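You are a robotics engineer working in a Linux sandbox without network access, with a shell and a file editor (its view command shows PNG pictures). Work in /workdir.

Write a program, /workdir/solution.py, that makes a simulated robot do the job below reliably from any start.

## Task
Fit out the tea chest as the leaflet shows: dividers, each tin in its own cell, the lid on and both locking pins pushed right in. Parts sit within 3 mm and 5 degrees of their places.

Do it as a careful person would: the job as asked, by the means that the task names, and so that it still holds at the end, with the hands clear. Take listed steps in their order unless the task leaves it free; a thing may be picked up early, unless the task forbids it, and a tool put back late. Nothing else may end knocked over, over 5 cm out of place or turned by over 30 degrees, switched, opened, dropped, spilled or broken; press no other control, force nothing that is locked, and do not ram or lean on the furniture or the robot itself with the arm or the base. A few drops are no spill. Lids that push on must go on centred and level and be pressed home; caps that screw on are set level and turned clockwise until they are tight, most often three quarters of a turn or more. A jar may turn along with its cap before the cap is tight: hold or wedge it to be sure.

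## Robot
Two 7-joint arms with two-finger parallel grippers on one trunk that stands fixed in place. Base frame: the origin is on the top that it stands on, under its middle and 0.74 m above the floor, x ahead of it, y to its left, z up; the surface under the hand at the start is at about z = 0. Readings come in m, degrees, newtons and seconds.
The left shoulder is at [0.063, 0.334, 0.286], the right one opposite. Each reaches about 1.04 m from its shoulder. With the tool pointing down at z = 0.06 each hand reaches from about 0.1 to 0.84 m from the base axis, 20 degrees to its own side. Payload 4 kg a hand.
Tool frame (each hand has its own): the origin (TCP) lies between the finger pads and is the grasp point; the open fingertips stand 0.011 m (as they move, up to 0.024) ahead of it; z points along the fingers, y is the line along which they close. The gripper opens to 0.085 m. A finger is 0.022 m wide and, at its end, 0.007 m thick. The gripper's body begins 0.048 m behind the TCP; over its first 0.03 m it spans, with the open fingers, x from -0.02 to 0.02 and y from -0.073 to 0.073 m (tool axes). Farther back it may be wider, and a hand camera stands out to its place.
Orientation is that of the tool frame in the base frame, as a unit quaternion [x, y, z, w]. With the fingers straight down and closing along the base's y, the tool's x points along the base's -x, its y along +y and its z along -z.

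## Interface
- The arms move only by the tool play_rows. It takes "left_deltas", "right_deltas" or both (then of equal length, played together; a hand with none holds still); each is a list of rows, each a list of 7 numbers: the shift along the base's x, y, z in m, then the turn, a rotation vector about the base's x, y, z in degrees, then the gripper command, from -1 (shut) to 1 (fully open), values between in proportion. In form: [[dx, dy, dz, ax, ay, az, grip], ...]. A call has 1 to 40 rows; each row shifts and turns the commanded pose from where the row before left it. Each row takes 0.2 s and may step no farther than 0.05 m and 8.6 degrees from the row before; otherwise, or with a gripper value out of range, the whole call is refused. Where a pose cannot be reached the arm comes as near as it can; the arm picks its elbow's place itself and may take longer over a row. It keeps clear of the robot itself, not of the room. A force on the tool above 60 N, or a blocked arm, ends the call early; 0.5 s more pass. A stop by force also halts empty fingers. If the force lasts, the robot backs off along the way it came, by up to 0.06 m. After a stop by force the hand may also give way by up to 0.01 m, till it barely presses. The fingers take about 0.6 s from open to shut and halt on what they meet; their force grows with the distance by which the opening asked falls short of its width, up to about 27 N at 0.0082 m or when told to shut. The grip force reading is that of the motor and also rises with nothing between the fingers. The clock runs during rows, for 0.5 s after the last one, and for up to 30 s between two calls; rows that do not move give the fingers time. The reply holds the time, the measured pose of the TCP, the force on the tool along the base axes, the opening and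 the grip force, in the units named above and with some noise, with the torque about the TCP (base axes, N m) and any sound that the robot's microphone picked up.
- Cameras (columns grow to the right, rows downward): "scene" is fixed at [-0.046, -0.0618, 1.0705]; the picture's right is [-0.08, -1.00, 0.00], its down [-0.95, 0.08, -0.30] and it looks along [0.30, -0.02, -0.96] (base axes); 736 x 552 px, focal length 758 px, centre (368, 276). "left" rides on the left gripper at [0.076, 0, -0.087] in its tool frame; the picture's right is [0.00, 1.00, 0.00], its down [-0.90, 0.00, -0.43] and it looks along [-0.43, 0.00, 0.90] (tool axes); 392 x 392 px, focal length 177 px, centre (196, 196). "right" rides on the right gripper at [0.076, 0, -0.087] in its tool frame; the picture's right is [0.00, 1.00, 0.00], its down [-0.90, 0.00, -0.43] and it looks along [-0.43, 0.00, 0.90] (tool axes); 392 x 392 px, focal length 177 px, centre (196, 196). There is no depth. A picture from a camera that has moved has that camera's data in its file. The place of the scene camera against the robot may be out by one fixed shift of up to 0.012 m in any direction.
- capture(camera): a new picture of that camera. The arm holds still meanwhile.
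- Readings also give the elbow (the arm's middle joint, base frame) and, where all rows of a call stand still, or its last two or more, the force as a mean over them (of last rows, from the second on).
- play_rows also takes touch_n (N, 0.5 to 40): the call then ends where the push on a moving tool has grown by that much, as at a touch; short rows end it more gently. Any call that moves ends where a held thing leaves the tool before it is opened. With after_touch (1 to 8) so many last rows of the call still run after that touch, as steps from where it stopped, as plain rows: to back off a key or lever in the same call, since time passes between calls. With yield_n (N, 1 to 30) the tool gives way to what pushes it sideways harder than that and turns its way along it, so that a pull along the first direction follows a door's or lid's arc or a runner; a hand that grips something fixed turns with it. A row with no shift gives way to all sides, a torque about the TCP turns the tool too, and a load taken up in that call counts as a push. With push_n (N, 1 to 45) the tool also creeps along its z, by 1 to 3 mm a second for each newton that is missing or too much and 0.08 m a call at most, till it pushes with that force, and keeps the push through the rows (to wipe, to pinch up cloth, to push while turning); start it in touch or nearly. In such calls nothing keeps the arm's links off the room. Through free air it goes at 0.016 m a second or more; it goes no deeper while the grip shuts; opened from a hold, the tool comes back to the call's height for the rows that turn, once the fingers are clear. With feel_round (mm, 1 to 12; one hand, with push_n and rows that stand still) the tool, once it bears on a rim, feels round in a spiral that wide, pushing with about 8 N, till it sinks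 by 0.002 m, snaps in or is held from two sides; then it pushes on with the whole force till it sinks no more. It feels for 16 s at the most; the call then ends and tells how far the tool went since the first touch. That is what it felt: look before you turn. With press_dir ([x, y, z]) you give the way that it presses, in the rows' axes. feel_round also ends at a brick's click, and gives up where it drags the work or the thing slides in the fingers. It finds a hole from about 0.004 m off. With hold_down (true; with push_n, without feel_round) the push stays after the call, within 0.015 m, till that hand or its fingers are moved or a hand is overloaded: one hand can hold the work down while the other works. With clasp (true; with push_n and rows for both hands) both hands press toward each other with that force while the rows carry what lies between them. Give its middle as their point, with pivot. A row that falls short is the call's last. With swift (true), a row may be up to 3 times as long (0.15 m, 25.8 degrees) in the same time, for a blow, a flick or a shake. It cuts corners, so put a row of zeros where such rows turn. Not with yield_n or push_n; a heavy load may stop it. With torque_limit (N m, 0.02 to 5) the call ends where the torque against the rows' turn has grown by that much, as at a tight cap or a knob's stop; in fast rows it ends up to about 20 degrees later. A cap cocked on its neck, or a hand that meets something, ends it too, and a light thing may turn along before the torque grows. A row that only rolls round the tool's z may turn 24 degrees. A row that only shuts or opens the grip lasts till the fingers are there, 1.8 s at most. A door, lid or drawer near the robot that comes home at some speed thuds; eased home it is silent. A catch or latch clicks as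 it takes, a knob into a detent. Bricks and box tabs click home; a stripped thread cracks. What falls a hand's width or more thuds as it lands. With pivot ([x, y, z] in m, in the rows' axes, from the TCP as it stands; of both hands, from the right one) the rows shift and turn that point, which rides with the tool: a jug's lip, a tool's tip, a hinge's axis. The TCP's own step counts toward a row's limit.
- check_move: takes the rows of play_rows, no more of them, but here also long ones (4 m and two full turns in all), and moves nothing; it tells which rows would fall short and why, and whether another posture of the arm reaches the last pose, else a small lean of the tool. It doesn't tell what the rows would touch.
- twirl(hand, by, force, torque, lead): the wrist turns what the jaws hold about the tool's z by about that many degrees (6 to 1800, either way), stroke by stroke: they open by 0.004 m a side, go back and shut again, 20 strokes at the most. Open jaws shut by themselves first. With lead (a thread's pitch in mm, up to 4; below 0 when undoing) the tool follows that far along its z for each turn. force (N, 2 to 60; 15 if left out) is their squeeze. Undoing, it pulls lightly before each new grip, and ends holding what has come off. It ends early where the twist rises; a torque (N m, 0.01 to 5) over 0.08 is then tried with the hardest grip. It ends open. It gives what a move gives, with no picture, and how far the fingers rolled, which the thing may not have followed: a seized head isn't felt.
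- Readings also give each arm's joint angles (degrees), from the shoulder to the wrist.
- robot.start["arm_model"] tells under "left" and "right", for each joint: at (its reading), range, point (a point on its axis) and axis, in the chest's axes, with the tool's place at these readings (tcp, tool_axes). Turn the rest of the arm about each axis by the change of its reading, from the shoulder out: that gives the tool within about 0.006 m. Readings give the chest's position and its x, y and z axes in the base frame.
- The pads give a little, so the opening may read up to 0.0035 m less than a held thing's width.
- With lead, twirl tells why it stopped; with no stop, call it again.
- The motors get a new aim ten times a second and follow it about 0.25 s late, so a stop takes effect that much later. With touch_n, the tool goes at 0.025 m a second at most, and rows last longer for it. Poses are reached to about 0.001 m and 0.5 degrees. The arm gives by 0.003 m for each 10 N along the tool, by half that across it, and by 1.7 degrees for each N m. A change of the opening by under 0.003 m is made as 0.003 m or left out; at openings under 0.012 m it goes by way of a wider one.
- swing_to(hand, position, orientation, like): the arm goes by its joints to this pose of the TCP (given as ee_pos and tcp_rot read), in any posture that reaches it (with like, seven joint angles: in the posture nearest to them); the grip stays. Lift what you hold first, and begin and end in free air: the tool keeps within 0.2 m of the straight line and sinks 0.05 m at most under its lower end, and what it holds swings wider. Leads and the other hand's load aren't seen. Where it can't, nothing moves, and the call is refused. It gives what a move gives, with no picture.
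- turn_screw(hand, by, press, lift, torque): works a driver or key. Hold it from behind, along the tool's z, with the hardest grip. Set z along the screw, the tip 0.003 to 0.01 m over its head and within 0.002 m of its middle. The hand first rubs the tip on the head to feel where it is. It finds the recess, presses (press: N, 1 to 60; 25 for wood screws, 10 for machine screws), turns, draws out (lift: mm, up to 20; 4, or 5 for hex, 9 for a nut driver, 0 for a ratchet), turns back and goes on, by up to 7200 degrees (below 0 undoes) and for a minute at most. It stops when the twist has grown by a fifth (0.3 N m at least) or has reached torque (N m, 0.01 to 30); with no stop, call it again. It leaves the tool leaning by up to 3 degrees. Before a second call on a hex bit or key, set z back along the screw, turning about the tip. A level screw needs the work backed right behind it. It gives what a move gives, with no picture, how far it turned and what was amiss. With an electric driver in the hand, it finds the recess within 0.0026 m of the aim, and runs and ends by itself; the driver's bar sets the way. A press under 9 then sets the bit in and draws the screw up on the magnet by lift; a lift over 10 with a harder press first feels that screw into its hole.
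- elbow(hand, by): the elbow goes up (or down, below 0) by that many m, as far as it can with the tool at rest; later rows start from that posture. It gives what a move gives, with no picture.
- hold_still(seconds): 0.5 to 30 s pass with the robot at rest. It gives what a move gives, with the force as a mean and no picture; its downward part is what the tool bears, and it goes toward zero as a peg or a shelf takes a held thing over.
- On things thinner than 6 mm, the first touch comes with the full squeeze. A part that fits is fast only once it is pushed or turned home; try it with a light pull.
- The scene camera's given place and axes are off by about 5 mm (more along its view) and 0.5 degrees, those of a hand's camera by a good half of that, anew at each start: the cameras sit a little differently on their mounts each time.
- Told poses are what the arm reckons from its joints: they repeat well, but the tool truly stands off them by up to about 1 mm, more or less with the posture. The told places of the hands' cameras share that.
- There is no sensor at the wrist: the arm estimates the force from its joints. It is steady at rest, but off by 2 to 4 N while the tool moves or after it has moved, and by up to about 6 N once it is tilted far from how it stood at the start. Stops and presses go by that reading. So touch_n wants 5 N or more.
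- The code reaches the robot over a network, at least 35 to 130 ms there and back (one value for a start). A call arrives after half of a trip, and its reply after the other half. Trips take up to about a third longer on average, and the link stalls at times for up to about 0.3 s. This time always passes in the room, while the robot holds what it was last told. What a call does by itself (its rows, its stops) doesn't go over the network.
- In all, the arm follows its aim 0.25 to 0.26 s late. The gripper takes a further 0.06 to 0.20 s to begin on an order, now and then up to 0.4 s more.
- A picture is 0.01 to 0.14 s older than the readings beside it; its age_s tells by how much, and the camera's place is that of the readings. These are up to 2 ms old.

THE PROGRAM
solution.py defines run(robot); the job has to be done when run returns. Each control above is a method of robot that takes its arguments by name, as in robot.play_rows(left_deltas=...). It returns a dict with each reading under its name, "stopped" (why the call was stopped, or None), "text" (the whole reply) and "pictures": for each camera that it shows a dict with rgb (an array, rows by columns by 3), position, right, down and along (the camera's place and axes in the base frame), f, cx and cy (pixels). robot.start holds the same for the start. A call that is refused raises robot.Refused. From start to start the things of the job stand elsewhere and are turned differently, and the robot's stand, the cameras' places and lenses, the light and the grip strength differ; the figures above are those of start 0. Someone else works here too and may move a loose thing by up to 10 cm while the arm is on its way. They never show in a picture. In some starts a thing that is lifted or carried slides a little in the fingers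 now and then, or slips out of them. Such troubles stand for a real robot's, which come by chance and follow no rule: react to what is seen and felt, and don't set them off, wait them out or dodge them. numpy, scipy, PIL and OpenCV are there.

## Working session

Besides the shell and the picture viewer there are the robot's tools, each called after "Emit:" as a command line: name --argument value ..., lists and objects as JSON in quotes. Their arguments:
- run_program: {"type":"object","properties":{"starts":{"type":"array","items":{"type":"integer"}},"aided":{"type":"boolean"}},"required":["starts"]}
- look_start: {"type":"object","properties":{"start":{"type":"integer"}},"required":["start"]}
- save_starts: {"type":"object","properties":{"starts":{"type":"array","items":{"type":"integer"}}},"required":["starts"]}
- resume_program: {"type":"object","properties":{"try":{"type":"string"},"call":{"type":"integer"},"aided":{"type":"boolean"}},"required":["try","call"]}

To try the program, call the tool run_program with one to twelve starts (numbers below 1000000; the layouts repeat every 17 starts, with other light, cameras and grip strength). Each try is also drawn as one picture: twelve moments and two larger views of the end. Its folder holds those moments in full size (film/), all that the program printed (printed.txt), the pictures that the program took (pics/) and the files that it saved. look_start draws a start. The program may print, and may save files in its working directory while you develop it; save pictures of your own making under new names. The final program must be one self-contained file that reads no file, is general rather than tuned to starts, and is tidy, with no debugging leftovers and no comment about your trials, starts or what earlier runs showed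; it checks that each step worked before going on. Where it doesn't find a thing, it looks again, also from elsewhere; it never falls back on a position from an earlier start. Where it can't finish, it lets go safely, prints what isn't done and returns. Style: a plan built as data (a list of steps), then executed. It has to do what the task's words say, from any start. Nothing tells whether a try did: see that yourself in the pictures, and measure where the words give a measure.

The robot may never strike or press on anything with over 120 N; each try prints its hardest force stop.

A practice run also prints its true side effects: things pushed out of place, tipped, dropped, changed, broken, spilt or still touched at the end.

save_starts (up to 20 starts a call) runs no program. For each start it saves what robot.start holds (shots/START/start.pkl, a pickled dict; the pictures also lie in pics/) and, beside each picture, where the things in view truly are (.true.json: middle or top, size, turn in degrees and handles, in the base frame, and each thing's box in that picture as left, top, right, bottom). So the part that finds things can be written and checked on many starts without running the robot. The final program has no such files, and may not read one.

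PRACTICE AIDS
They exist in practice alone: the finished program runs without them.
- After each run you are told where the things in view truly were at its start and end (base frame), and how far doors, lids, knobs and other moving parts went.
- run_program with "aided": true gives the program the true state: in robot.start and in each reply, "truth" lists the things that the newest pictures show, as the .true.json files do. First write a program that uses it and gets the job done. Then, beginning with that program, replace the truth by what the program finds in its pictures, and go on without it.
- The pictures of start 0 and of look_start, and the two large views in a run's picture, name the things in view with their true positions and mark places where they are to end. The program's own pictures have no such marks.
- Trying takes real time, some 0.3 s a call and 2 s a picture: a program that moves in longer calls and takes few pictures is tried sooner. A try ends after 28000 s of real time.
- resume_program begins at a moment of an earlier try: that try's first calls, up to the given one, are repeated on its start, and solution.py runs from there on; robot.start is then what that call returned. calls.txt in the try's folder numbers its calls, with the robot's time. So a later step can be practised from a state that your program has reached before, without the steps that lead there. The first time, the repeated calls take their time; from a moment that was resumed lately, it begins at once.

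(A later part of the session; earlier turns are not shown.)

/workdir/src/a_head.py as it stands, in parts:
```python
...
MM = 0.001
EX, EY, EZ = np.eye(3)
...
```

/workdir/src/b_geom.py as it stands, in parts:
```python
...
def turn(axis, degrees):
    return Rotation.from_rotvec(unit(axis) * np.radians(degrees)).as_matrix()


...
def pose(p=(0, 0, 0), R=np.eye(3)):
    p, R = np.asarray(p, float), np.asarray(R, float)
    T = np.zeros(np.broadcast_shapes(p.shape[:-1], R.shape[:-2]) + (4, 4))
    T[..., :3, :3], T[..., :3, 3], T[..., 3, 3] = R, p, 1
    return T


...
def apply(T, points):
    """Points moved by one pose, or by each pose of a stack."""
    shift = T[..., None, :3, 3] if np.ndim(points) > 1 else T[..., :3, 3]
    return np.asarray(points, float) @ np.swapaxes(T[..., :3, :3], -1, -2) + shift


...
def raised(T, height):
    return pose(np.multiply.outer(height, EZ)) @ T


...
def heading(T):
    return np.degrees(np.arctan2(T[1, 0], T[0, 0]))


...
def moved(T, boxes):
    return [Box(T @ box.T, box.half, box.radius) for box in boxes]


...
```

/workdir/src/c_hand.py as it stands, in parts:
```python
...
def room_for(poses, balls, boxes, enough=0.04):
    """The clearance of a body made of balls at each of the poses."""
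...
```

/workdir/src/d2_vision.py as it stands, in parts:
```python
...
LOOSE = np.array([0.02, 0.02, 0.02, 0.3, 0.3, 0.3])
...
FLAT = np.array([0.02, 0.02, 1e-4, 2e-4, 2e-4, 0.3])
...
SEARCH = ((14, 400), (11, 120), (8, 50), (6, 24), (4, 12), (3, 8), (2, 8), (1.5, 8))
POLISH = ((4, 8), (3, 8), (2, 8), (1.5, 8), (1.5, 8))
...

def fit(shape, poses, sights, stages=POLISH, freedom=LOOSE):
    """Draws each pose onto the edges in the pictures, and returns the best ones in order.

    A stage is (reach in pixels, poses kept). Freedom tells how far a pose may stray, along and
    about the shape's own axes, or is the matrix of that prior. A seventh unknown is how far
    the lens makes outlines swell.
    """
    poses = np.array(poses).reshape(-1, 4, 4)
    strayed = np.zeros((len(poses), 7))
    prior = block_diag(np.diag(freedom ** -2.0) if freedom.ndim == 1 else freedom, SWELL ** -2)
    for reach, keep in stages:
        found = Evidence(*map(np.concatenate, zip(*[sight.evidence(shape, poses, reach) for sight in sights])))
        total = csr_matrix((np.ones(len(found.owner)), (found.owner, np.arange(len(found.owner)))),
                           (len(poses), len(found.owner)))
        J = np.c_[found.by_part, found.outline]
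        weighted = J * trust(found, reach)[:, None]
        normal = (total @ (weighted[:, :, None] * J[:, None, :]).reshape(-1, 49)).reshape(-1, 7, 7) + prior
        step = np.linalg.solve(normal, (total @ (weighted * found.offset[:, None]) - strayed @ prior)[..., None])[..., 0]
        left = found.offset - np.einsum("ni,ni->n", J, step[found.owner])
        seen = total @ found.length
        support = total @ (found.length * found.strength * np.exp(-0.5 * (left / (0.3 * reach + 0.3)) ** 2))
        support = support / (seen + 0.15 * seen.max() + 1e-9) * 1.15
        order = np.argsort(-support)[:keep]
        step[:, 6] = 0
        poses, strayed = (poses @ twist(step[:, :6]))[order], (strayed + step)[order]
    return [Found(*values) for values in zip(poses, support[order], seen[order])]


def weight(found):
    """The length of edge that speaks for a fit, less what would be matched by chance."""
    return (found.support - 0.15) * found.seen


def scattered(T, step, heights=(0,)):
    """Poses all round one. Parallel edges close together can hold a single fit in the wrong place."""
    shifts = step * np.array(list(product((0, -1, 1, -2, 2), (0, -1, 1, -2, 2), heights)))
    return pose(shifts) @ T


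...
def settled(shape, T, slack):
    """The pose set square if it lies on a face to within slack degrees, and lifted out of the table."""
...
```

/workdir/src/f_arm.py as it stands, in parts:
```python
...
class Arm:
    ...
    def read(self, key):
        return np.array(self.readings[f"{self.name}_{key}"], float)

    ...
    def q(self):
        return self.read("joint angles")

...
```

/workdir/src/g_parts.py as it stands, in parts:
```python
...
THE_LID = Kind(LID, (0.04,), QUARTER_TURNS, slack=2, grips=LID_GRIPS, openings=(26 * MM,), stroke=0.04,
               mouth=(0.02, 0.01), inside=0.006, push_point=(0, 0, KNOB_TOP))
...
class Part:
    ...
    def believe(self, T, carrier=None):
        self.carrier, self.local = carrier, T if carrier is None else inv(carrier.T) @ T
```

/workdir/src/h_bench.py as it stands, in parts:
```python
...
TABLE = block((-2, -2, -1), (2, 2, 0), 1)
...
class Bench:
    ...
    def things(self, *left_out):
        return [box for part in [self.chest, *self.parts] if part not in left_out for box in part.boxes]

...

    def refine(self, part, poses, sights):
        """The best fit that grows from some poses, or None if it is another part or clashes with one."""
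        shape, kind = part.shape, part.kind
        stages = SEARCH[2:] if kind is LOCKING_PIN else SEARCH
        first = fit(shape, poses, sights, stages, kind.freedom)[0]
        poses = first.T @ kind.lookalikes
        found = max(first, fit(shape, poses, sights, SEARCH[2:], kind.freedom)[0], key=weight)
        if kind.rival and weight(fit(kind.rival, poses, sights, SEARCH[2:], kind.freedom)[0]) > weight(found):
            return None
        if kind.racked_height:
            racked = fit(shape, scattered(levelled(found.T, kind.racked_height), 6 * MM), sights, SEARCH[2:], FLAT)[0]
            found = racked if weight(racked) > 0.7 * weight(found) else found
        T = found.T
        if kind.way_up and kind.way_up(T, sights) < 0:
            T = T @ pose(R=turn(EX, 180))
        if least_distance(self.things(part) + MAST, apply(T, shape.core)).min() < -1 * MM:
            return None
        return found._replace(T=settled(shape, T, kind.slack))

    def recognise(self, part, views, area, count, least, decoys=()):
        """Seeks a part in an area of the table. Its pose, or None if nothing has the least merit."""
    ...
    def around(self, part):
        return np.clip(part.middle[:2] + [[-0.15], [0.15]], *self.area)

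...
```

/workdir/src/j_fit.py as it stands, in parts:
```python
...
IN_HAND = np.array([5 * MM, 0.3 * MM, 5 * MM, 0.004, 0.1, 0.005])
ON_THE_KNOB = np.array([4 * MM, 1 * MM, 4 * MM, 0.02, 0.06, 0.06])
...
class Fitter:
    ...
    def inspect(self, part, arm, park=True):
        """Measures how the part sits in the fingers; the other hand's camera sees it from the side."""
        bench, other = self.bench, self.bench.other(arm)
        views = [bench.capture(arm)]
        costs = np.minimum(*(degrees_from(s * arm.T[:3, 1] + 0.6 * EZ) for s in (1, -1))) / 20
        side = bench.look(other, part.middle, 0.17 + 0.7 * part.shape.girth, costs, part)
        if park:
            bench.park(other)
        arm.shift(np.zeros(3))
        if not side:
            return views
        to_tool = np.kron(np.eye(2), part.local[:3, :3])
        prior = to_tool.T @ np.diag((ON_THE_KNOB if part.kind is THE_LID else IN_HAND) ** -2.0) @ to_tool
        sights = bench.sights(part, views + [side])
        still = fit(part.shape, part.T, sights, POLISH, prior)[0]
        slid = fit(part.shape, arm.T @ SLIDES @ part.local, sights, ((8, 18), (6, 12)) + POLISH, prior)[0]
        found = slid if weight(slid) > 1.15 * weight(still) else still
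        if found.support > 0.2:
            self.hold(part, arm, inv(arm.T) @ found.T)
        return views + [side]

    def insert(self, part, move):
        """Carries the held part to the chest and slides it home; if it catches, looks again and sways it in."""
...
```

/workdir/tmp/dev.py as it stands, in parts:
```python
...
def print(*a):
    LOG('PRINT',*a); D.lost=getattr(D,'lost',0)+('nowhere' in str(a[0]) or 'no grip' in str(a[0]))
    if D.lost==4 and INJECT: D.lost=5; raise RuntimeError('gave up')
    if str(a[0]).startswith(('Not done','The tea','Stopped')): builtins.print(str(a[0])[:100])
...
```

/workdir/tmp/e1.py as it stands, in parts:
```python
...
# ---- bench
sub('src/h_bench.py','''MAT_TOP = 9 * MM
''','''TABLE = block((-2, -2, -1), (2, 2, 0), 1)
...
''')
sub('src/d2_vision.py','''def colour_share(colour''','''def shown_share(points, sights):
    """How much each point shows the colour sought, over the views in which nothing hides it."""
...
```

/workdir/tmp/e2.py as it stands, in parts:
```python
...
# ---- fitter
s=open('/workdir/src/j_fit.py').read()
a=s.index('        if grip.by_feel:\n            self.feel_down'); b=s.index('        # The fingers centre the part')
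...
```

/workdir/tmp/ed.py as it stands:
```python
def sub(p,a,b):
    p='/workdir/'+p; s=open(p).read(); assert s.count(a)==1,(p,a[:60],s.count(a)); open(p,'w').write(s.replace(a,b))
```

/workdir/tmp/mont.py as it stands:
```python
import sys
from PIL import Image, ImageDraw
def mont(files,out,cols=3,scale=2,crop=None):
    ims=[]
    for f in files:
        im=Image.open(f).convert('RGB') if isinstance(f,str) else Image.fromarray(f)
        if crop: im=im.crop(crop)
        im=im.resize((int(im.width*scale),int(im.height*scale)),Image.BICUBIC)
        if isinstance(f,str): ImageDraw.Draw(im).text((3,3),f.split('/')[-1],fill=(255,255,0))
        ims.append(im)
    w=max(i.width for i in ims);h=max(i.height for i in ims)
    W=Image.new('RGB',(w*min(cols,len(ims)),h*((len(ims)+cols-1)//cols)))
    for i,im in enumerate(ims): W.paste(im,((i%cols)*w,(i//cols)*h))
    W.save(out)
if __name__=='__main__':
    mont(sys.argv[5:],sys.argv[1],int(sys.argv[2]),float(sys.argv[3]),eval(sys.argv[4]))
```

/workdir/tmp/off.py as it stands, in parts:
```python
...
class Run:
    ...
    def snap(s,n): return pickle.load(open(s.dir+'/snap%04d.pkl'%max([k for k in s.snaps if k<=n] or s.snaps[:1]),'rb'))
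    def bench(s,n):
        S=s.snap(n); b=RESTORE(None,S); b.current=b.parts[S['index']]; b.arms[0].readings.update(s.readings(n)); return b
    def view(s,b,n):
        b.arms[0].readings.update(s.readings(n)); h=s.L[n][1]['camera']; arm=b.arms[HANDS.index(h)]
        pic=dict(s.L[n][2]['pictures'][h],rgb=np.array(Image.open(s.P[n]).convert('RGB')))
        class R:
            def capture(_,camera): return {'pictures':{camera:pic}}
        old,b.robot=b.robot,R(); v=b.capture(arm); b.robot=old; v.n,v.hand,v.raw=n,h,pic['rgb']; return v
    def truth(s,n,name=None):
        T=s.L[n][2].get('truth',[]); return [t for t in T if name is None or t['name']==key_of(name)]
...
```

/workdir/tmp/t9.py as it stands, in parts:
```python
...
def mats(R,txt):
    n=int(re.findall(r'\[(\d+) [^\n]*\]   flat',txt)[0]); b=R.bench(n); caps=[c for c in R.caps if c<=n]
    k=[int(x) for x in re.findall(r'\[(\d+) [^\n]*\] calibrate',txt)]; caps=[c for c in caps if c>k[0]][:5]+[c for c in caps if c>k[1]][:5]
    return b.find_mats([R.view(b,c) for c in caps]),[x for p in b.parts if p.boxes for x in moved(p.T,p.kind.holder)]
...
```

```bash
cd /workdir && mkdir -p bak/src_run017 && cp src/*.py bak/src_run017/ && cat tmp/dev.py && cat tmp/off.py && cat tmp/t9.py && cat tmp/t6.py && cat tmp/mksnap.py && cat tmp/ed.py
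```

```text
# ======================= development harness (not part of the final program)
import pickle, os, time as _time, traceback, builtins, sys
np.set_printoptions(precision=1, suppress=True, linewidth=220)
class D:
    n=0; t=0.0; truth={}; out=None; bench=None; verbose=False; hook=None
def LOG(*a):
    D.out.write(f'[{D.n} {D.t:.0f}s c{_time.process_time():.0f}] '+' '.join(map(str,a))+'\n'); D.out.flush()
def DESC(T):
    if T is None: return 'None'
    return f'{T[:3,3]*1000} y{heading(T):.1f} t{np.degrees(np.arccos(np.clip(T[2,2],-1,1))):.1f}'
def TRUE(part,T=None):
    T=part.T if T is None else T
    if T is None: return ''
    key='chest lid' if part.name=='lid' else 'locking pin' if part.name.endswith(' pin') else ' '.join(part.name.split()[1:]) if 'divider' in part.name else part.colour+' tea tin'
    c=[t for t in D.truth if t['name']==key]
    if not c: return ''
    mid=apply(T,np.array([0,0,.035]) if part.name=='lid' else np.array([.001,0,0]) if part.name.endswith(' pin') else np.zeros(3))
    t=min(c,key=lambda t:np.linalg.norm(np.array(t['centre'])-mid))
    return f"| truth d={(mid-t['centre'])*1000} y{t.get('yaw')} t{t.get('tilt')}"
class Recorder:
    def __init__(s, robot):
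        s.r=robot; s.start=robot.start; s.Refused=robot.Refused; s.f=open('log.pkl','wb') if D.record else None
        s.put('start',{},robot.start); D.truth=robot.start.get('truth',[])
    def put(s,name,kw,r):
        if not s.f: return
        r={k:v for k,v in r.items() if k!='text' or name=='start' or r.get('stopped')}
        if r.get('pictures'): r['pictures']={c:{k:v for k,v in p.items() if k!='rgb'} for c,p in r['pictures'].items()}
        pickle.dump((name,kw,r),s.f); s.f.flush()
    def __getattr__(s,name):
        def f(**kw):
            try: r=getattr(s.r,name)(**kw)
            except s.Refused as e:
                s.put(name,kw,{'refused':str(e)}); LOG('REFUSED',name,str(e)[:200]); raise
            D.n+=1; D.t=r.get('time',D.t); D.truth=r.get('truth',D.truth); s.put(name,kw,r)
            if r.get('stopped'):
                h=kw.get('hand') or ('left' if 'left_deltas' in kw else 'right')
                LOG('   stop:',r['stopped'].split(';')[0][:110],np.array(r[h+'_ee_pos'])*1000,'F',r[h+'_force'],'touch',kw.get('touch_n'))
            snd=[l for l in r.get('text','').split('\n') if 'sound' in l or 'hear' in l]
            if snd: LOG('   SOUND',snd)
            return r
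        return f
def WRAP(cls,name,after=None,before=None):
    f=getattr(cls,name)
    def g(self,*a,**k):
        if before: before(self,*a,**k)
        r=f(self,*a,**k)
        if after: after(r,self,*a,**k)
        return r
    setattr(cls,name,g)
def SNAP(fitter,part):
    LOG('=====',part.name)
    if not D.record: return
    b=fitter.bench
    S=dict(n=D.n,extra=[(0,p.decoys) for p in b.parts],lifted=b.lifted,parts=[(p.name,p.carrier is b.chest,p.local) for p in [b.chest]+b.parts],cams=[(c.mount,c.correction,c.greys) for c in b.cameras.values()],
           furniture=[tuple(x) for x in b.furniture],backdrop=[tuple(x) for x in b.backdrop],fixtures=[tuple(x) for x in b.fixtures],area=b.area,mats=[tuple(x) for x in b.mats],surveys=b.surveys,
           arms=[a.opening for a in b.arms],readings=dict(b.arms[0].readings),start={k:v for k,v in b.robot.start.items() if k in('arm_model','chest position')},index=b.parts.index(part))
    pickle.dump(S,open(f'snap{D.n:04d}.pkl','wb'))
def RESTORE(robot,S):
    class R: pass
    fake=R(); fake.start={**S['readings'],**S['start'],'pictures':{h:dict(position=np.zeros(3),right=EX,down=EY,along=EZ) for h in HANDS}}
    b=Bench(fake); b.robot=robot
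    for a,o,c,(m,co,g) in zip(b.arms,S['arms'],b.cameras.values(),S['cams']): a.robot=robot; a.opening=o; a.aim=a.T; c.mount,c.correction,c.greys=m,co,g
    for p,(n,inch,loc) in zip([b.chest]+b.parts,S['parts']): p.carrier,p.local=(b.chest if inch else None),loc
    for p,x in zip(b.parts,S.get('extra',[])): p.decoys=x[1]
    b.furniture,b.backdrop,b.fixtures=([Box(*x) for x in S[k]] for k in('furniture','backdrop','fixtures')); b.area,b.surveys=S['area'],S['surveys']; b.mats=[Box(*x) for x in S.get('mats',[])]; b.lifted=S.get('lifted',set())
    return b
def _chest(b): return 'chest '+DESC(b.chest.T)
def _init(r,b,robot): D.bench=b
WRAP(Bench,'__init__',_init)
WRAP(Bench,'find_chest',lambda r,b:LOG('find_chest',_chest(b)))
WRAP(Bench,'calibrate',lambda r,b,arm:LOG('calibrate',arm.name,untwist(b.cameras[arm].correction)[:3]*1000,np.round(np.degrees(untwist(b.cameras[arm].correction)[3:]),2).tolist(),_chest(b)))
def _survey(r,b,*a):
    for p in b.parts:
        if p.carrier is None: LOG('  survey',p.name,DESC(p.T))
    LOG('  flat',[DESC(m.T)[:-5] for m in b.mats])
WRAP(Bench,'survey',_survey)
WRAP(Bench,'look',lambda r,b,*a,**k:r is None and LOG('  look failed',a[0].name,a[1]*1000))
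WRAP(Bench,'locate',lambda r,b,p:LOG('locate',DESC(p.T),len(r),'views merit %.2f'%b.track(p,r)[1],TRUE(p)))
def _fpre(b,v): D.cb=b.chest.T
def _follow(r,b,v):
    l,a=apart(D.cb,b.chest.T)
    if l>.0008 or a>.4: LOG('  chest moved',(b.chest.T-D.cb)[:2,3]*1000,'%.1f'%(heading(b.chest.T)-heading(D.cb)),len(v),'views')
WRAP(Bench,'follow_chest',_follow,_fpre)
def _choose(m,c):
    if not m: return LOG('choose NONE')
    Q=c.bench.chest.T@m.target if m.home else m.target
    LOG(f'choose {m.arm.name} cost {m.cost:.1f} tilts {tilt(c.part.T@m.grip.T):.0f}/{tilt(Q@m.grip.T):.0f} w{m.grip.width*1000:.0f} open{m.opening*1000:.0f} drop{m.drop*1000:.0f} home={m.home}',DESC(Q),'HANDOVER' if m.onward else '')
WRAP(Chooser,'choose',_choose)
WRAP(Fitter,'fit_in',before=SNAP,after=lambda r,f,p:LOG('fit_in',p.name,r))
WRAP(Fitter,'grasp',lambda r,f,p,m,v:LOG('grasped gap %.1f'%(m.arm.gap*1000),'held-nominal',untwist(m.grip.T@p.local)[:3]*1000,TRUE(p)))
def _pre(f,p,arm,park=True): D.before=p.local
def _insp(r,f,p,arm,park=True):
    x=untwist(p.local@inv(D.before)); LOG('  inspect',len(r),'views d(tool)',(p.local-D.before)[:3,3]*1000,np.degrees(x[3:]),'sup %.2f'%f.bench.track(p,r)[0].support,TRUE(p))
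WRAP(Fitter,'inspect',_insp,_pre)
WRAP(Fitter,'stroke',lambda r,f,p,m,out,sway:LOG('  stroke',r,'sway %.1f'%(sway*1000),'part-goal',(p.T-f.bench.chest.T@m.target)[:3,3]*1000,'F',m.arm.read('force'),'gap %.1f'%(m.arm.gap*1000)))
def _spre(f,p,v): D.sb=p.T
def _short(r,f,p,v):
    tg=nearest(f.bench.chest.T@p.place@p.shape.symmetries,D.sb); x=untwist(inv(tg)@D.sb)
    if np.linalg.norm(x[:3])<.03: LOG('  shortfall',None if r is None else round(r*1000,1),x[:3]*1000,np.degrees(x[3:]),TRUE(p))
WRAP(Fitter,'shortfall',_short,_spre)
WRAP(Fitter,'confirm',lambda r,f,p,arm=None:LOG('confirm',r))
WRAP(Fitter,'drag',before=lambda f,p,m:LOG('DRAG',(m.target-p.T)[:3,3]*1000,'at',m.grip.T[:3,3]*1000))
WRAP(Fitter,'press',before=lambda f,p,s:LOG('PRESS'))
WRAP(Fitter,'make_room',before=lambda f,p:LOG('MAKE ROOM'))
WRAP(Fitter,'put_down',lambda r,f,p,arm,t:LOG('put_down',DESC(p.T),TRUE(p)))
WRAP(Fitter,'recover',before=lambda f,p,o:LOG('RECOVER',repr(sys.exc_info()[1])))
WRAP(Arm,'route',lambda r,a,*x:(r is None or len(r)>3) and LOG('  route',a.name,None if r is None else len(r)))
# ---- practice only: let go of a carried part at a chance moment, to exercise the recoveries
D.drop_at=None; D.drops={}
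def _arm_drop(r,f,p,m,v):
    key='divider' if 'divider' in p.name else p.name.split()[-1]
    D.drop_at=None
    if D.drops.get(p.name,0)<2 and D.rng.uniform()<INJECT.get(key,0)*.3**D.drops.get(p.name,0): D.drop_at=(D.t+D.rng.uniform(3,9),m.arm,p)
WRAP(Fitter,'grasp',_arm_drop)
_call=Arm.call
def call(arm,control,**kw):
    if not D.drop_at or D.drop_at[1] is not arm or arm.load is None: return _call(arm,control,**kw)
    left=D.drop_at[0]-D.t
    if control=='swing_to':
        q=np.array(kw['like']); takes=1+np.abs(q-arm.q).max()/22
        if left>takes: return _call(arm,control,**kw)
        if left>1:
            q=arm.q+(q-arm.q)*(left/takes); T=arm.chain.forward(q)[0]
            _call(arm,control,hand=arm.name,position=T[:3,3].tolist(),orientation=Rotation.from_matrix(T[:3,:3]).as_quat().tolist(),like=q.tolist())
    elif left>0: return _call(arm,control,**kw)
    p=D.drop_at[2]; D.drop_at=None; D.drops[p.name]=D.drops.get(p.name,0)+1; LOG('INJECTED DROP',DESC(p.T))
    row=lambda g:{arm.name+'_deltas':[[0.,0,0,0,0,0,g]]*3}
    arm.robot.play_rows(**row(min(1,2*(arm.gap+.012)/FULL_GAP-1)))
    return _call(arm,'play_rows',**row(-1.))
Arm.call=call
def print(*a):
    LOG('PRINT',*a); D.lost=getattr(D,'lost',0)+('nowhere' in str(a[0]) or 'no grip' in str(a[0]))
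    if D.lost==4 and INJECT: D.lost=5; raise RuntimeError('gave up')
    if str(a[0]).startswith(('Not done','The tea','Stopped')): builtins.print(str(a[0])[:100])
_run=run
def run(robot):
    D.record=type(robot).__name__!='Replay'; D.out=open('dev.txt','w') if D.record else sys.stdout
    r=Recorder(robot); D.rng=np.random.default_rng(int(_time.time()*1000)%10**6+os.getpid())
    try:
        if RESUME:
            S=pickle.load(open(RESUME,'rb')); D.n=S['n']; b=RESTORE(r,S); f=Fitter(b)
            for p in b.parts[S['index']:][:COUNT]:
                if not f.fit_in(p): break
        elif ONLY:
            b=Bench(r); f=Fitter(b); b.take_stock(); res=[]
            for p in b.parts:
                if any(k in p.name for k in ONLY): res.append(p.name.split()[0][:2]+('+' if f.fit_in(p) else 'FAIL'))
            builtins.print(' '.join(res))
        else: _run(r)
    except Exception:
        LOG(traceback.format_exc()); builtins.print(traceback.format_exc()[-300:])
        if not D.record: raise
    import resource
    builtins.print(f'calls {D.n} t {D.t:.0f} cpu {_time.process_time():.0f} rss {resource.getrusage(0).ru_maxrss//1024} real {_time.time()-T0:.0f}')
INJECT={}; ONLY=None; T0=_time.time()
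from vlib import *
import os
from PIL import Image
from pics import pics
_s=open('/workdir/tmp/dev.py').read()
exec(_s[_s.index('def RESTORE'):_s.index('def _chest')])
def key_of(name): return 'chest lid' if name=='lid' else 'locking pin' if name.endswith(' pin') else ' '.join(name.split()[1:]) if 'divider' in name else name.split()[0]+' tea tin'
class Run:
    def __init__(s,run):
        s.name=run; s.dir=f'/workdir/runs/{run}'; f=open(s.dir+'/log.pkl','rb'); s.L=[]; s.ref=[]
        while True:
            try: e=pickle.load(f)
            except (EOFError,pickle.UnpicklingError): break
            if 'refused' in e[2]: s.ref.append((len(s.L)-1,e))
            else: s.L.append(e)
        s.P=pics(run); s.snaps=sorted(int(os.path.basename(p)[4:8]) for p in glob.glob(s.dir+'/snap*.pkl'))
        s.caps=[n for n,e in enumerate(s.L) if e[0]=='capture']
    def readings(s,n):
        while 'left_ee_pos' not in s.L[n][2]: n-=1
        return {k:v for k,v in s.L[n][2].items() if k.startswith(HANDS)}
    def snap(s,n): return pickle.load(open(s.dir+'/snap%04d.pkl'%max([k for k in s.snaps if k<=n] or s.snaps[:1]),'rb'))
    def bench(s,n):
        S=s.snap(n); b=RESTORE(None,S); b.current=b.parts[S['index']]; b.arms[0].readings.update(s.readings(n)); return b
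    def view(s,b,n):
        b.arms[0].readings.update(s.readings(n)); h=s.L[n][1]['camera']; arm=b.arms[HANDS.index(h)]
        pic=dict(s.L[n][2]['pictures'][h],rgb=np.array(Image.open(s.P[n]).convert('RGB')))
        class R:
            def capture(_,camera): return {'pictures':{camera:pic}}
        old,b.robot=b.robot,R(); v=b.capture(arm); b.robot=old; v.n,v.hand,v.raw=n,h,pic['rgb']; return v
    def truth(s,n,name=None):
        T=s.L[n][2].get('truth',[]); return [t for t in T if name is None or t['name']==key_of(name)]
    def between(s,a,b): return [n for n in s.caps if a<=n<=b]
def pin_pose(t): return pose(t['centre'],turn(EZ,t['yaw']))@pose((-.0015,0,0))
def crop(v,items,point,half=32,sc=4,raw=False):
    im=draw(v,items,sc); uv,_=v.project(point); u,w=(np.clip(uv,half,392-half)*sc).astype(int)
    return im[w-half*sc:w+half*sc,u-half*sc:u+half*sc]
# redo the choices made for dropped parts, offline
from off import *
import re
def mats(R,txt):
    n=int(re.findall(r'\[(\d+) [^\n]*\]   flat',txt)[0]); b=R.bench(n); caps=[c for c in R.caps if c<=n]
    k=[int(x) for x in re.findall(r'\[(\d+) [^\n]*\] calibrate',txt)]; caps=[c for c in caps if c>k[0]][:5]+[c for c in caps if c>k[1]][:5]
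    return b.find_mats([R.view(b,c) for c in caps]),[x for p in b.parts if p.boxes for x in moved(p.T,p.kind.holder)]
def show(m,b,p):
    if not m: return 'NONE'
    k='home' if m.home else 'HO' if m.onward else 'drag %s'%np.round((m.target-p.T)[:2,3]*1000) if not m.opening else 'aside'
    return f'{m.arm.name[0]} {k} c{m.cost:.1f} tilt{tilt(p.T@m.grip.T):.0f} w{m.grip.width*1000:.0f}/{m.opening*1000:.0f} tip{np.round(apply(m.grip.T,fingertip(m.grip.width)*EZ)*1000)}'
if __name__=='__main__':
  mode=sys.argv[1]
  for run in sys.argv[2:]:
    R=Run(run); txt=open(R.dir+'/dev.txt').read(); M,F=mats(R,txt); last=None
    for m in re.finditer(r'\[(\d+) [^\n]*\] locate \[(.*?)\] y(\S+) t(\S+) (\d) views',txt):
        n=int(m[1]); b=R.bench(n-1); p=b.current; c=np.array(m[2].split(),float)/1000
        if mode not in p.name or abs(c[2]-.029)<.002 and float(m[4])<1 or 'pin' in mode and abs(c[2]-.018)<.003: continue
        if last is not None and np.linalg.norm(c-last)<.006: continue
        last=c; b.mats,b.fixtures=M,F; b.lifted={p.colour}
        p.believe(pose(c,turn(EZ,float(m[3]))@turn(EX,float(m[4])))); V=[R.view(b,k) for k in [k for k in R.caps if k<=n][-int(m[5]):]]
        T=b.recognise(p,V,b.around(p),4,.15)
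        if T is None: print(run[4:],n,'None'); continue
        p.believe(T)
        for a in b.arms: a.readings[a.name+'_joint angles']=a.parked
        t0=time.time(); print(run[9:],n,np.round((T-b.chest.T)[:3,3]*1000),'y%.0f t%.0f'%(heading(T),np.degrees(np.arccos(T[2,2]))),show(Chooser(b,p).choose(),b,p),'%.0fs'%(time.time()-t0),flush=True)
# one line per part: drops, where it was then found, and the setbacks
from off import *
import re, itertools
for run in sys.argv[1:]:
    R=Run(run); txt=open(R.dir+'/dev.txt').read(); print('##',run,'chest',re.findall(r'calibrate right.*chest (.*)',txt)[0][:22])
    for blk in re.split(r'(?=\[\d+ [^\n]*\] =====)',txt)[1:]:
        name=re.search(r'===== (.*)',blk)[1]; n0=int(re.match(r'\[(\d+)',blk)[1]); ev=[]
        for l in blk.split('\n'):
            m=re.match(r'\[(\d+) [^\]]*\] *(.*)',l)
            if not m: continue
            n,l=int(m[1]),m[2]
            if l.startswith('INJECTED') or l.startswith('RECOVER Slipped') and not (ev and ev[-1].startswith('DROP')):
                T=[t for k in range(n+2,n+45) if k<len(R.L) for t in R.truth(k,name)]; before=[t['centre'] for k in range(max(0,n-25),n-8) for t in R.truth(k,name)]
                T=[t for t in T if all(np.linalg.norm(np.subtract(t['centre'],c))>.003 for c in before) and not(abs(t['centre'][2]-.03)<.002 and t['tilt']<3)]
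                ev.append(('DROP' if l[0]=='I' else 'SLIP')+f'@{n}'+(f"{[round(c*1000) for c in T[0]['centre']]}t{T[0]['tilt']}".replace(' ','') if T else '?'))
            elif l.startswith('PRINT') and 'slipped' not in l: ev.append(' '.join(l.split(': ',1)[-1].replace('the ','').replace('it is ','').split()[:4]))
            elif l.startswith('choose') and 'home=False' in l: ev.append('HO' if 'HANDOVER' in l else 'drag' if 'open0' in l else 'aside')
            elif l.startswith('PRESS'): ev.append('press')
            elif l.startswith('stroke False'): ev.append('caught')
            elif l.startswith('fit_in'): ev.append('OK' if l.endswith('True') else 'FAIL')
        if len(ev)>1: print(' ',n0,name.replace(' divider',''),':',' > '.join(k+(f'*{c}' if (c:=len(list(g)))>1 else '') for k,g in itertools.groupby(ev))[:520])
# mksnap.py RUN CALL x y z yaw tilt : a snapshot for resuming at any call
from t9 import *
run,n=sys.argv[1],int(sys.argv[2]); R=Run(run); S=R.snap(n); x=list(map(float,sys.argv[3:]))
if 'mats' not in S:
    M,F=mats(R,open(R.dir+'/dev.txt').read()); S['mats']=[tuple(m) for m in M]; S['fixtures']=[tuple(f) for f in F]
S['n']=n; S['readings']=R.readings(n); S['arms']=[S['readings'][h+'_finger_gap'] for h in HANDS]; S['lifted']={PLAN[S['index']].colour}
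if x: S['parts'][S['index']+1]=(S['parts'][S['index']+1][0],False,pose(np.array(x[:3])/1000,turn(EZ,x[3])@turn(EX,x[4])))
pickle.dump(S,open('/workdir/tmp/snap.pkl','wb')); print(PLAN[S['index']].name,R.L[n][0],[r for r,_ in R.ref if r<=n])
def sub(p,a,b):
    p='/workdir/'+p; s=open(p).read(); assert s.count(a)==1,(p,a[:60],s.count(a)); open(p,'w').write(s.replace(a,b))
```

```bash
cd /workdir && grep -h "come free" runs/01[3-7]*/dev.txt | head; cat tmp/vlib.py | head -40; cat tmp/t5.py; cat tmp/log.sh tmp/span.sh
```

```text
import sys,pickle,time,glob
sys.path.insert(0,'/workdir/tmp')
for _f in sorted(glob.glob('/workdir/src/*.py')): exec(compile(open(_f).read(),_f,'exec'))
from mont import mont
np.set_printoptions(precision=2,suppress=True,linewidth=200)
RUNS=['004_start0']+[f'005_start{i}' for i in (1,2,4,6,8,10,13,16)]
COLS=[capsule((.06,s*.33,0),(.06,s*.33,.29),.05) for s in (1,-1)]
def load(run):
    L=pickle.load(open(f'/workdir/runs/{run}/log.pkl','rb')); cams={h:Camera(np.eye(4)) for h in HANDS}; rd={}; V=[]
    for n,k,r in L:
        rd.update({a:b for a,b in r.items() if a.startswith(HANDS)})
        if n=='capture' and k['camera']!='scene':
            h=k['camera']; v=View(r['pictures'][h],cams[h],pose(rd[h+'_ee_pos'],Rotation.from_quat(rd[h+'_tcp_rot']).as_matrix()),rd[h+'_finger_gap'],MAST+COLS)
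            v.tag=r['tag'] or ('',); v.hand=h; v.truth=r.get('truth',[]); v.raw=r['pictures'][h]['rgb']; V.append(v)
    return V,cams
def draw(v,items,sc=1,col=(0,255,255),depths=None):
    im=cv2.resize(np.clip(v.rgb**.8*170,0,255).astype(np.uint8),None,fx=sc,fy=sc,interpolation=cv2.INTER_CUBIC)
    if depths is not None: im[cv2.Canny(cv2.resize((depths<.16).astype(np.uint8)*255,None,fx=sc,fy=sc),50,100)>0]=(255,0,255)
    for shape,T in items:
        e=shape.edges; eye=apply(inv(T),v.T[:3,3]); f=np.einsum('mi,mki->mk',eye-e.points,e.faces)>0; ok=(f[:,0]!=f[:,1])|(f[:,0]&~e.smooth)
        if len(shape.solids)>1: ok&=~hidden(e.points,eye,shape.solids)
        a,z=v.project(apply(T,e.points-e.tangents*e.lengths[:,None]*.3)); b,_=v.project(apply(T,e.points+e.tangents*e.lengths[:,None]*.3)); ok&=z>.02
        for p,q in zip(a[ok],b[ok]): cv2.line(im,tuple((((p+.5)*sc-.5)*16).astype(int).tolist()),tuple((((q+.5)*sc-.5)*16).astype(int).tolist()),col,1,cv2.LINE_AA,4)
    return im
def desc(T): return f'{T[:3,3]*1000} y{heading(T):.1f} t{np.degrees(np.arccos(np.clip(T[2,2],-1,1))):.1f}'
# redo surveys and locates offline with the present code
from off import *
import re
mode=sys.argv[1]
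for run in sys.argv[2:]:
    R=Run(run); txt=open(R.dir+'/dev.txt').read(); t0=time.time()
    if mode=='survey':
      for n in map(int,re.findall(r'\[(\d+) [^\n]*\]   flat',txt)):
        b=R.bench(n); first=n<100; caps=[c for c in R.caps if c<=n]
        if first:
            k=[int(x) for x in re.findall(r'\[(\d+) [^\n]*\] calibrate',txt)]; caps=[c for c in caps if c>k[0]][:5]+[c for c in caps if c>k[1]][:5]
        else: caps=caps[-10:]
        V=[R.view(b,c) for c in caps]; loose=[p for p in b.parts if p.carrier is None]
        for p in loose: p.believe(None)
        o=[]
        for p in sorted(loose,key=lambda part:(part.colour in("white","ivory"),-part.shape.girth)):
            p.believe(b.recognise(p,V,b.area,14,.11)); T=[t for c in caps for t in R.truth(c,p.name)]
            if not p.boxes: o.append(p.name+' None'); continue
            if not T: o.append(p.name+' no truth'); continue
            c=p.T[:3,3]+(p.name=='lid')*.035*EZ; t=min(T,key=lambda t:np.linalg.norm(c-t['centre'])); d=(c-t['centre'])*1000
            if np.linalg.norm(d)>6: o.append(f'{p.name} {d}')
        print(run[4:],n,'%.0fs'%(time.time()-t0),o,flush=True)
    else:
      for m in re.finditer(r'\[(\d+) [^\n]*\] locate \[(.*?)\] y(\S+) t(\S+) (\d) views',txt):
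        n=int(m[1]); b=R.bench(n-1); p=b.current
        if mode not in p.name: continue
        p.believe(pose(np.array(m[2].split(),float)/1000,turn(EZ,float(m[3])))); V=[R.view(b,c) for c in [c for c in R.caps if c<=n][-int(m[5]):]]
        T=b.recognise(p,V,b.around(p),4,.15); G=R.truth(n,p.name)
        if T is None: print(run[4:],n,p.name,'None'); continue
        t=min(G,key=lambda t:np.linalg.norm(T[:3,3]-t['centre'])); d=(T[:3,3]-t['centre'])*1000; tl=np.degrees(np.arccos(min(1,T[2,2])))
        if np.linalg.norm(d)>2 or abs(tl-t['tilt'])>3 and mode!=' pin': print(run[4:],n,p.name,d,'t %.1f'%tl,t['tilt'])
#!/bin/bash
# log.sh RUN [from-pattern] : compact dev log
sed 's/stopped in row [0-9]* (\(left\|right\) hand): the force on the tool changed by as much as was asked/touch/' /workdir/runs/$1/dev.txt | grep -v "follow True\|fit_in .* True\|confirm True" | sed -n "/${2:-.}/,/${3:-NEVERMATCH}/p" | sed "s/'size': \[[^]]*\], //g; s/, 'foot_top_z': \[[^]]*\]//g; s/'name': //g; s/'centre': //g" | cut -c1-${W:-170}
#!/bin/bash
# span.sh RUN a b : log lines between call numbers
/workdir/tmp/log.sh $1 | awk -F'[][ ]' -v a=$2 -v b=$3 '$2>=a && $2<=b' | grep -v "  survey .*\(divider\|tin\|lid\)"
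```

```bash
cd /workdir/tmp && python3 t6.py 017_start20 017_start22 017_start25 017_start27 017_start32 2>&1 | cut -c1-420
```

```text
## 017_start20 chest [ 333.3 -174.7    0. ]
  67 back long : DROP@81[342,-182,37]t90 > HO > OK
  176 left short : DROP@192[359,-426,54]t1 > OK
  233 right short : DROP@257? > OK
  296 yellow tin : DROP@312[375,-526,41]t0 > OK
  344 blue tin : DROP@363[378,-175,42]t0 > OK
  372 green tin : DROP@388[231,42,65]t0 > OK
  544 white tin : aside > no longer where it > aside > OK
  653 left pin : DROP@670[514,-389,6]t117 > aside > DROP@721[336,-42,14]t90 > aside > fingers shut to 18.0 > OK
  815 right pin : no two views of > aside > fingers shut to 18.4 > aside > no longer where it > aside > fingertips did not find > aside > fingers shut to 18.4 > aside > fingertips did not find > aside > fingers shut to 17.5 > aside > DROP@1066[341,55,23]t90 > nowhere to be seen > no two views of > nowhere to be seen*3
## 017_start22 chest [334.7 125.    0. ] y0
  67 back long : DROP@94[355,127,53]t21 > OK
  132 front long : DROP@149[294,121,37]t90 > drag > HO > DROP@192[367,2,7]t73 > drag > HO > fingers shut to 30.8 > drag > HO > fingers shut to 30.8 > drag > HO > fingers shut to 30.8 > drag > HO > fingers shut to 32.0 > drag*7 > FAIL > front long divider, left
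## 017_start25 chest [233.2 -75.8   0. ] y0
  69 back long : HO > DROP@87[236,-263,41]t0 > HO > OK
  154 front long : DROP@172[207,-312,54]t1 > HO > OK
  261 left short : DROP@283[235,-47,49]t1 > caught*5 > it does not go > HO > fingers shut to 30.8 > HO > fingers shut to 30.8 > HO > fingers shut to 30.8 > HO > DROP@492[354,-11,36]t100 > HO > fingers shut to 31.2 > HO > caught*5 > it does not go > caught*5 > it does not go > caught*5 > it does not go > caught*5 > it does not go > caught*5 > it does not go > caught*4 > SLIP@1139[240,-44,48]t4 > press > OK
  1169 right short : DROP@1186[297,-315,55]t2 > DROP@1212[298,-316,55]t1 > caught*5 > it does not go > caught*5 > it does not go > caught*5 > it does not go > caught*5 > it does not go > drag*12 > FAIL > right short divider, red
## 017_start27 chest [333.7 125.    0. ] y0
  69 back long : DROP@86[314,-93,55]t0 > OK
  95 front long : DROP@114[331,114,38]t91 > HO > OK
  179 left short : DROP@199[318,157,56]t89 > HO > OK
  265 right short : DROP@285[360,14,13]t54 > drag*3 > HO > fingers shut to 21.1 > HO > caught*2 > OK
  516 yellow tin : DROP@536[311,-196,66]t0 > OK
  569 blue tin : DROP@591[375,129,42]t0 > OK
  701 purple tin : DROP@714[455,306,65]t0 > OK
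  801 lid : DROP@815[394,448,69]t0 > DROP@835[403,376,44]t0 > OK
  878 left pin : DROP@898[475,66,6]t179 > OK
  941 right pin : DROP@961[393,-33,15]t3 > aside > fingers shut to 18.5 > aside > fingers shut to 18.5 > aside*4 > fingers shut to 18.5 > aside > fingers shut to 17.8 > aside > no grip reaches it > aside > no grip reaches it*2 > aside*2 > FAIL > right pin, left pin
## 017_start32 chest [ 283.5 -124.4    0. ]
  69 back long : DROP@88[268,-251,20]t0 > DROP@111[268,-251,45]t0 > OK
  153 front long : DROP@175[273,-311,22]t88 > HO > DROP@222[363,-9,2]t90 > drag*16 > FAIL > front long divider, left
```

```bash
cd /workdir && cat > tmp/t10.py <<'EOF'
# redo locates offline; print errors against the truth.  t10.py KEY RUN..   (ALL=1: also parts in their holders)
from t9 import *
def cases(run,mode,every=False):
    R=Run(run); txt=open(R.dir+'/dev.txt').read(); last=None
    M,F=mats(R,txt) if 'mats' not in R.snap(10**5) else (None,None)
    for m in re.finditer(r'\[(\d+) [^\n]*\] locate \[(.*?)\] y(\S+) t(\S+) (\d) views',txt):
        n=int(m[1]); b=R.bench(n-1); p=b.current; c=np.array(m[2].split(),float)/1000
        if mode not in p.name: continue
        G=[t for k in range(n-4,n+1) for t in R.truth(k,p.name)]
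        if not G: continue
        t=min(G,key=lambda t:np.linalg.norm(c-t['centre'])); tc=np.array(t['centre'])
        if not every and (abs(tc[2]-.029)<.002 and t['tilt']<3 or 'pin' in mode and abs(tc[2]-.019)<.0015): continue
        if last is not None and np.linalg.norm(tc-last)<.004: continue
        last=tc
        if M: b.mats,b.fixtures=M,F
        b0=R.bench(R.snaps[0]); b.fixtures=[x for q in b0.parts if q.boxes for x in holder_boxes(q)]
        b.lifted={p.colour}; T=pose(c,turn(EZ,float(m[3]))@turn(EX,float(m[4]))); p.believe(T)
        yield R,n,b,p,[R.view(b,k) for k in [k for k in R.caps if k<=n][-int(m[5]):]],t,T
def holder_boxes(q): return q.holder() if hasattr(q,'holder') else moved(q.T,q.kind.holder)
def err(p,T,t):
    if T is None: return 'None'
    pin=p.name.endswith(' pin'); d=(apply(T,np.array([.0015*pin,0,0]))-t['centre'])*1000; tl=np.degrees(np.arccos(np.clip(T[2,2],-1,1)))
    return f"d{np.round(d,1)} y{(heading(T)-t['yaw']+180)%360-180 if pin else (heading(T)-t['yaw']+90)%180-90:.0f} t{tl:.0f}"
if __name__=='__main__':
  for run in sys.argv[2:]:
    for R,n,b,p,V,t,T0 in cases(run,sys.argv[1],os.environ.get('ALL')):
        t0=time.time(); T=b.recognise(p,V,b.around(p),4,.15)
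        print(run[2:3]+run[9:],n,np.round(np.array(t['centre'])*1000).astype(int),'t%d'%t['tilt'],'| was',err(p,T0,t),'| now',err(p,T,t),'%.0fs'%(time.time()-t0),flush=True)
EOF
python3 - <<'EOF'
import sys; sys.path.insert(0,'/workdir/tmp')
from ed import sub
sub('src/d2_vision.py','''def fit(shape, poses, sights, stages=POLISH, freedom=LOOSE):''','''def prior_along(R, freedom):
    """The prior for a pose that is free by so much along and about the axes of a frame in which it is turned by R."""
    to_frame = np.kron(np.eye(2), R)
    return to_frame.T @ np.diag(freedom ** -2.0) @ to_frame


def fit(shape, poses, sights, stages=POLISH, freedom=LOOSE):''')
sub('src/j_fit.py','''        to_tool = np.kron(np.eye(2), part.local[:3, :3])
        prior = to_tool.T @ np.diag((ON_THE_KNOB if part.kind is THE_LID else IN_HAND) ** -2.0) @ to_tool
''','''        prior = prior_along(part.local[:3, :3], ON_THE_KNOB if part.kind is THE_LID else IN_HAND)
''')
sub('src/h_bench.py','''    def refine(self, part, poses, sights):''','''    def rested(self, part, found, sights):
        """A fit set square on what lies under it, unless the pictures clearly speak against that."""
        shape = part.shape
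        T = settled(shape, found.T, max(9, part.kind.slack))
        surface = apply(T, shape.edges.points)
        foot = surface[surface[:, 2] < surface[:, 2].min() + 0.2 * MM]
        foot = np.c_[0.8 * foot + 0.2 * foot.mean(0), np.zeros(len(foot))]
        drops = np.arange(-4, 7, 0.2) * MM
        free = room_for(raised(np.eye(4), -drops), foot, self.things(part) + self.fixtures + self.mats + [TABLE]) > 0
        if np.abs(T[2, :3]).max() < 0.9999 or free.all() or not free[0]:
            return found
        poses = scattered(raised(T, -drops[free.argmin()]), 2 * MM)
        level = fit(shape, poses, sights, SEARCH[3:], prior_along(T[:3, :3], FLAT))[0]
        return level if weight(level) > 0.75 * weight(found) else found

    def refine(self, part, poses, sights):''')
sub('src/h_bench.py','''            found = racked if weight(racked) > 0.7 * weight(found) else found
        T = found.T
''','''            found = racked if weight(racked) > 0.7 * weight(found) else found
        found = self.rested(part, found, sights)
        T = found.T
''')
EOF
cd tmp && (python3 t10.py divider 017_start{20,22,23,25} > o1.txt 2>&1 & python3 t10.py divider 017_start{27,28,32,33} > o2.txt 2>&1; wait; cat o1.txt o2.txt | sed 's/  */ /g')
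```

```text
720 90 [ 342 -182 37] t90 | was d[-1.1 0.7 1.8] y-0 t91 | now d[-1.1 0.7 1.8] y-0 t91 0s
722 103 [355 127 53] t21 | was d[ 0.7 -0.5 -0.3] y-0 t21 | now d[ 0.7 -0.5 -0.4] y-0 t21 0s
722 158 [294 121 37] t90 | was d[3. 0.1 0.4] y-1 t90 | now d[ 1.4 -0.5 -0.1] y1 t89 0s
722 172 [289 103 40] t90 | was d[ 0.8 -0.1 -0.5] y-0 t90 | now d[ 0.7 -0.3 -0.6] y-0 t91 0s
722 204 [367 2 7] t73 | was d[0.7 0.7 2.7] y0 t68 | now d[0.7 0.7 2.6] y0 t68 0s
722 217 [392 10 6] t77 | was d[ 0.4 -0.2 1.8] y0 t74 | now d[ 0.4 -0.2 1.7] y0 t74 0s
722 250 [397 10 6] t77 | was d[ 0.1 -0.1 1.5] y0 t75 | now d[ 0.2 -0. 1.5] y0 t75 0s
722 285 [401 10 6] t77 | was d[ 0.5 -0.1 1. ] y0 t79 | now d[ 0.9 -0.1 0.2] y0 t79 0s
722 318 [406 10 6] t77 | was d[0.4 0.5 1.3] y-0 t75 | now d[0.2 0.5 1.8] y0 t74 0s
722 339 [406 10 2] t90 | was d[-0.2 0.6 1.5] y-0 t88 | now d[-0.1 0.6 0.3] y0 t90 0s
722 352 [382 10 2] t90 | was d[0.5 0.2 0.3] y-0 t90 | now d[0.4 0.2 0.3] y-0 t90 0s
722 366 [406 10 2] t90 | was d[0.4 0.2 1.2] y-0 t88 | now d[0.3 0.3 0.3] y-0 t90 0s
722 381 [383 10 2] t90 | was d[0.4 0.4 1.9] y-0 t86 | now d[0.4 0.2 0.3] y-0 t90 0s
722 395 [405 10 2] t90 | was d[0.4 0.5 1.2] y-0 t90 | now d[0.5 0.6 0.3] y-0 t90 0s
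722 408 [380 10 2] t90 | was d[ 0.8 -0.1 1.1] y-0 t90 | now d[ 0.4 -0.2 0.3] y-0 t90 0s
722 422 [402 10 2] t90 | was d[0.7 0.1 0.3] y-0 t90 | now d[1. 0.2 0.3] y-0 t90 0s
723 224 [320 -39 17] t98 | was d[-0.3 0.2 2. ] y-1 t99 | now d[-0.3 0.1 1.8] y-1 t98 0s
725 102 [ 236 -263 41] t0 | was d[-1.3 0.3 1.7] y-0 t180 | now d[-1.8 0.8 0. ] y-0 t180 0s
725 208 [ 194 -110 43] t91 | was d[-0.4 -2.8 -3.2] y-0 t106 | now d[-1.1 -0.7 0.6] y-0 t91 0s
725 393 [ 238 -247 21] t93 | was d[-0.2 -1. 1.6] y0 t93 | now d[-0.1 -1. 1.4] y0 t93 0s
725 511 [354 -11 36] t100 | was d[ 0.1 -0.5 0.9] y-0 t100 | now d[ 0.1 -0.6 0.9] y-0 t100 0s
725 531 [358 -12 34] t101 | was d[-0.8 -0.9 1.8] y0 t102 | now d[-0.8 -0.8 1.8] y0 t102 0s
725 648 [494 303 20] t0 | was d[-0.6 -0.4 0. ] y1 t0 | now d[-0.6 -0.4 0. ] y0 t0 0s
725 1044 [501 302 20] t0 | was d[-0.6 -0.8 0. ] y0 t0 | now d[-0.6 -0.8 -0. ] y0 t0 0s
725 1159 [240 -44 48] t4 | was d[-1.1 -0.7 1.1] y0 t4 | now d[-2.9 -0.7 1. ] y0 t5 0s
725 1431 [ 300 -317 29] t10 | was d[-0.8 -0.4 0.8] y0 t9 | now d[-0.8 -0.4 0.8] y0 t10 0s
725 1625 [ 322 -317 19] t116 | was d[-1.1 -0.7 1.2] y0 t116 | now d[-1.1 -0.7 1.2] y0 t116 0s
725 1659 [ 321 -340 19] t116 | was d[-1. -0.2 2. ] y0 t115 | now d[-1. -0.2 2. ] y0 t115 0s
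725 1690 [ 311 -357 19] t115 | was d[-1.4 -0.4 2.6] y-0 t111 | now d[-1.4 -0.4 2.6] y-0 t111 0s
725 1771 [ 309 -366 19] t115 | was d[-0.9 -0.5 2.5] y0 t114 | now d[-0.9 -0.5 2.5] y0 t114 0s
725 1805 [ 307 -385 19] t116 | was d[-0.7 0.3 1.7] y-0 t114 | now d[-0.7 0.3 1.7] y0 t114 0s
727 123 [331 114 38] t91 | was d[ 0.9 -1.8 -0.5] y-0 t89 | now d[ 1. -1.8 -0.6] y-0 t90 0s
727 211 [318 157 56] t89 | was d[ 1.5 -1.1 -1.4] y0 t89 | now d[ 1.5 -1.1 -1.4] y0 t89 0s
727 300 [360 14 13] t54 | was d[ 1.2 -0.7 2.9] y0 t53 | now d[ 1.2 -0.8 2.9] y0 t53 0s
727 318 [353 16 2] t90 | was d[ 0.4 -1.3 2.8] y-0 t97 | now d[ 0.6 0.2 24.1] y-1 t36 0s
727 331 [249 18 2] t90 | was d[ 0.7 -7.3 16.4] y0 t32 | now d[ 0.6 -7.3 16.4] y0 t32 1s
728 92 [356 18 54] t18 | was d[ 0. 0.3 -0.5] y0 t18 | now d[-0. 0.5 -0.5] y0 t18 0s
728 232 [ 345 -116 15] t106 | was d[-0.1 -0.3 1.5] y-1 t106 | now d[ 0. -0.3 1.5] y-1 t106 0s
728 261 [379 -6 57] t85 | was d[ 0.2 0.5 -0.1] y-0 t87 | now d[ 0.2 0.5 -0.1] y-0 t87 0s
732 99 [ 268 -251 20] t0 | was d[-0.5 0.8 0.5] y-0 t0 | now d[-0.6 0.9 0. ] y-0 t0 0s
732 187 [ 273 -311 22] t88 | was d[-0.4 0.9 1.5] y-0 t88 | now d[-0.4 0.9 1.5] y0 t88 0s
732 231 [363 -9 2] t90 | was d[-0.4 1.4 1.7] y-0 t92 | now d[-0.2 1.5 0.3] y-0 t90 0s
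732 245 [337 -8 2] t90 | was d[-0.1 0.9 0.8] y-0 t90 | now d[0. 0.9 0.3] y-0 t90 0s
732 259 [362 -10 2] t90 | was d[0.1 1.2 0.9] y-1 t90 | now d[0.2 1.2 0.3] y-1 t90 0s
732 274 [337 -11 2] t90 | was d[0.2 1.3 2.4] y0 t86 | now d[-0.5 1.1 0.3] y-0 t90 0s
732 287 [362 -10 2] t90 | was d[-0.8 1.3 1.4] y-0 t87 | now d[-0.5 1.2 0.3] y-0 t90 0s
732 302 [336 -10 2] t90 | was d[-0.8 1. 1.5] y0 t86 | now d[-0.8 0.9 0.3] y0 t90 0s
732 317 [362 -10 2] t90 | was d[0.1 1.1 2.1] y0 t90 | now d[0.1 0.9 0.3] y-0 t90 0s
732 330 [338 -11 2] t90 | was d[-0.2 1.2 1. ] y0 t90 | now d[-0.2 1.2 0.3] y0 t90 0s
732 344 [362 -11 2] t90 | was d[-0.3 1. 2.8] y0 t90 | now d[-0.2 1.1 0.3] y0 t90 0s
732 357 [337 -10 2] t90 | was d[-0.1 1.5 0.7] y0 t90 | now d[0. 1.5 0.3] y0 t90 0s
732 370 [363 -8 2] t90 | was d[-0.3 0.7 3.2] y0 t93 | now d[-0.4 0.7 0.3] y0 t90 0s
732 385 [345 -11 2] t90 | was d[-0.4 0.4 1.5] y-0 t90 | now d[-1. 0.3 0.3] y0 t90 0s
732 399 [369 -12 2] t90 | was d[-0.6 1.8 1.8] y-0 t88 | now d[-0.2 1.8 0.3] y-0 t90 0s
732 414 [345 -11 2] t90 | was d[-0.2 1.1 1. ] y-0 t90 | now d[-0.1 1. 0.3] y-0 t90 0s
732 429 [368 -11 2] t90 | was d[-0.2 0.7 1.9] y-0 t90 | now d[-0.1 0.6 0.3] y-0 t90 0s
732 442 [342 -10 2] t90 | was d[-0.6 1.3 1. ] y-1 t90 | now d[-0.6 1.4 0.3] y-1 t90 0s
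733 216 [ 335 -206 74] t7 | was d[0.3 0.6 0.6] y1 t7 | now d[0.3 0.6 0.6] y1 t7 0s
```

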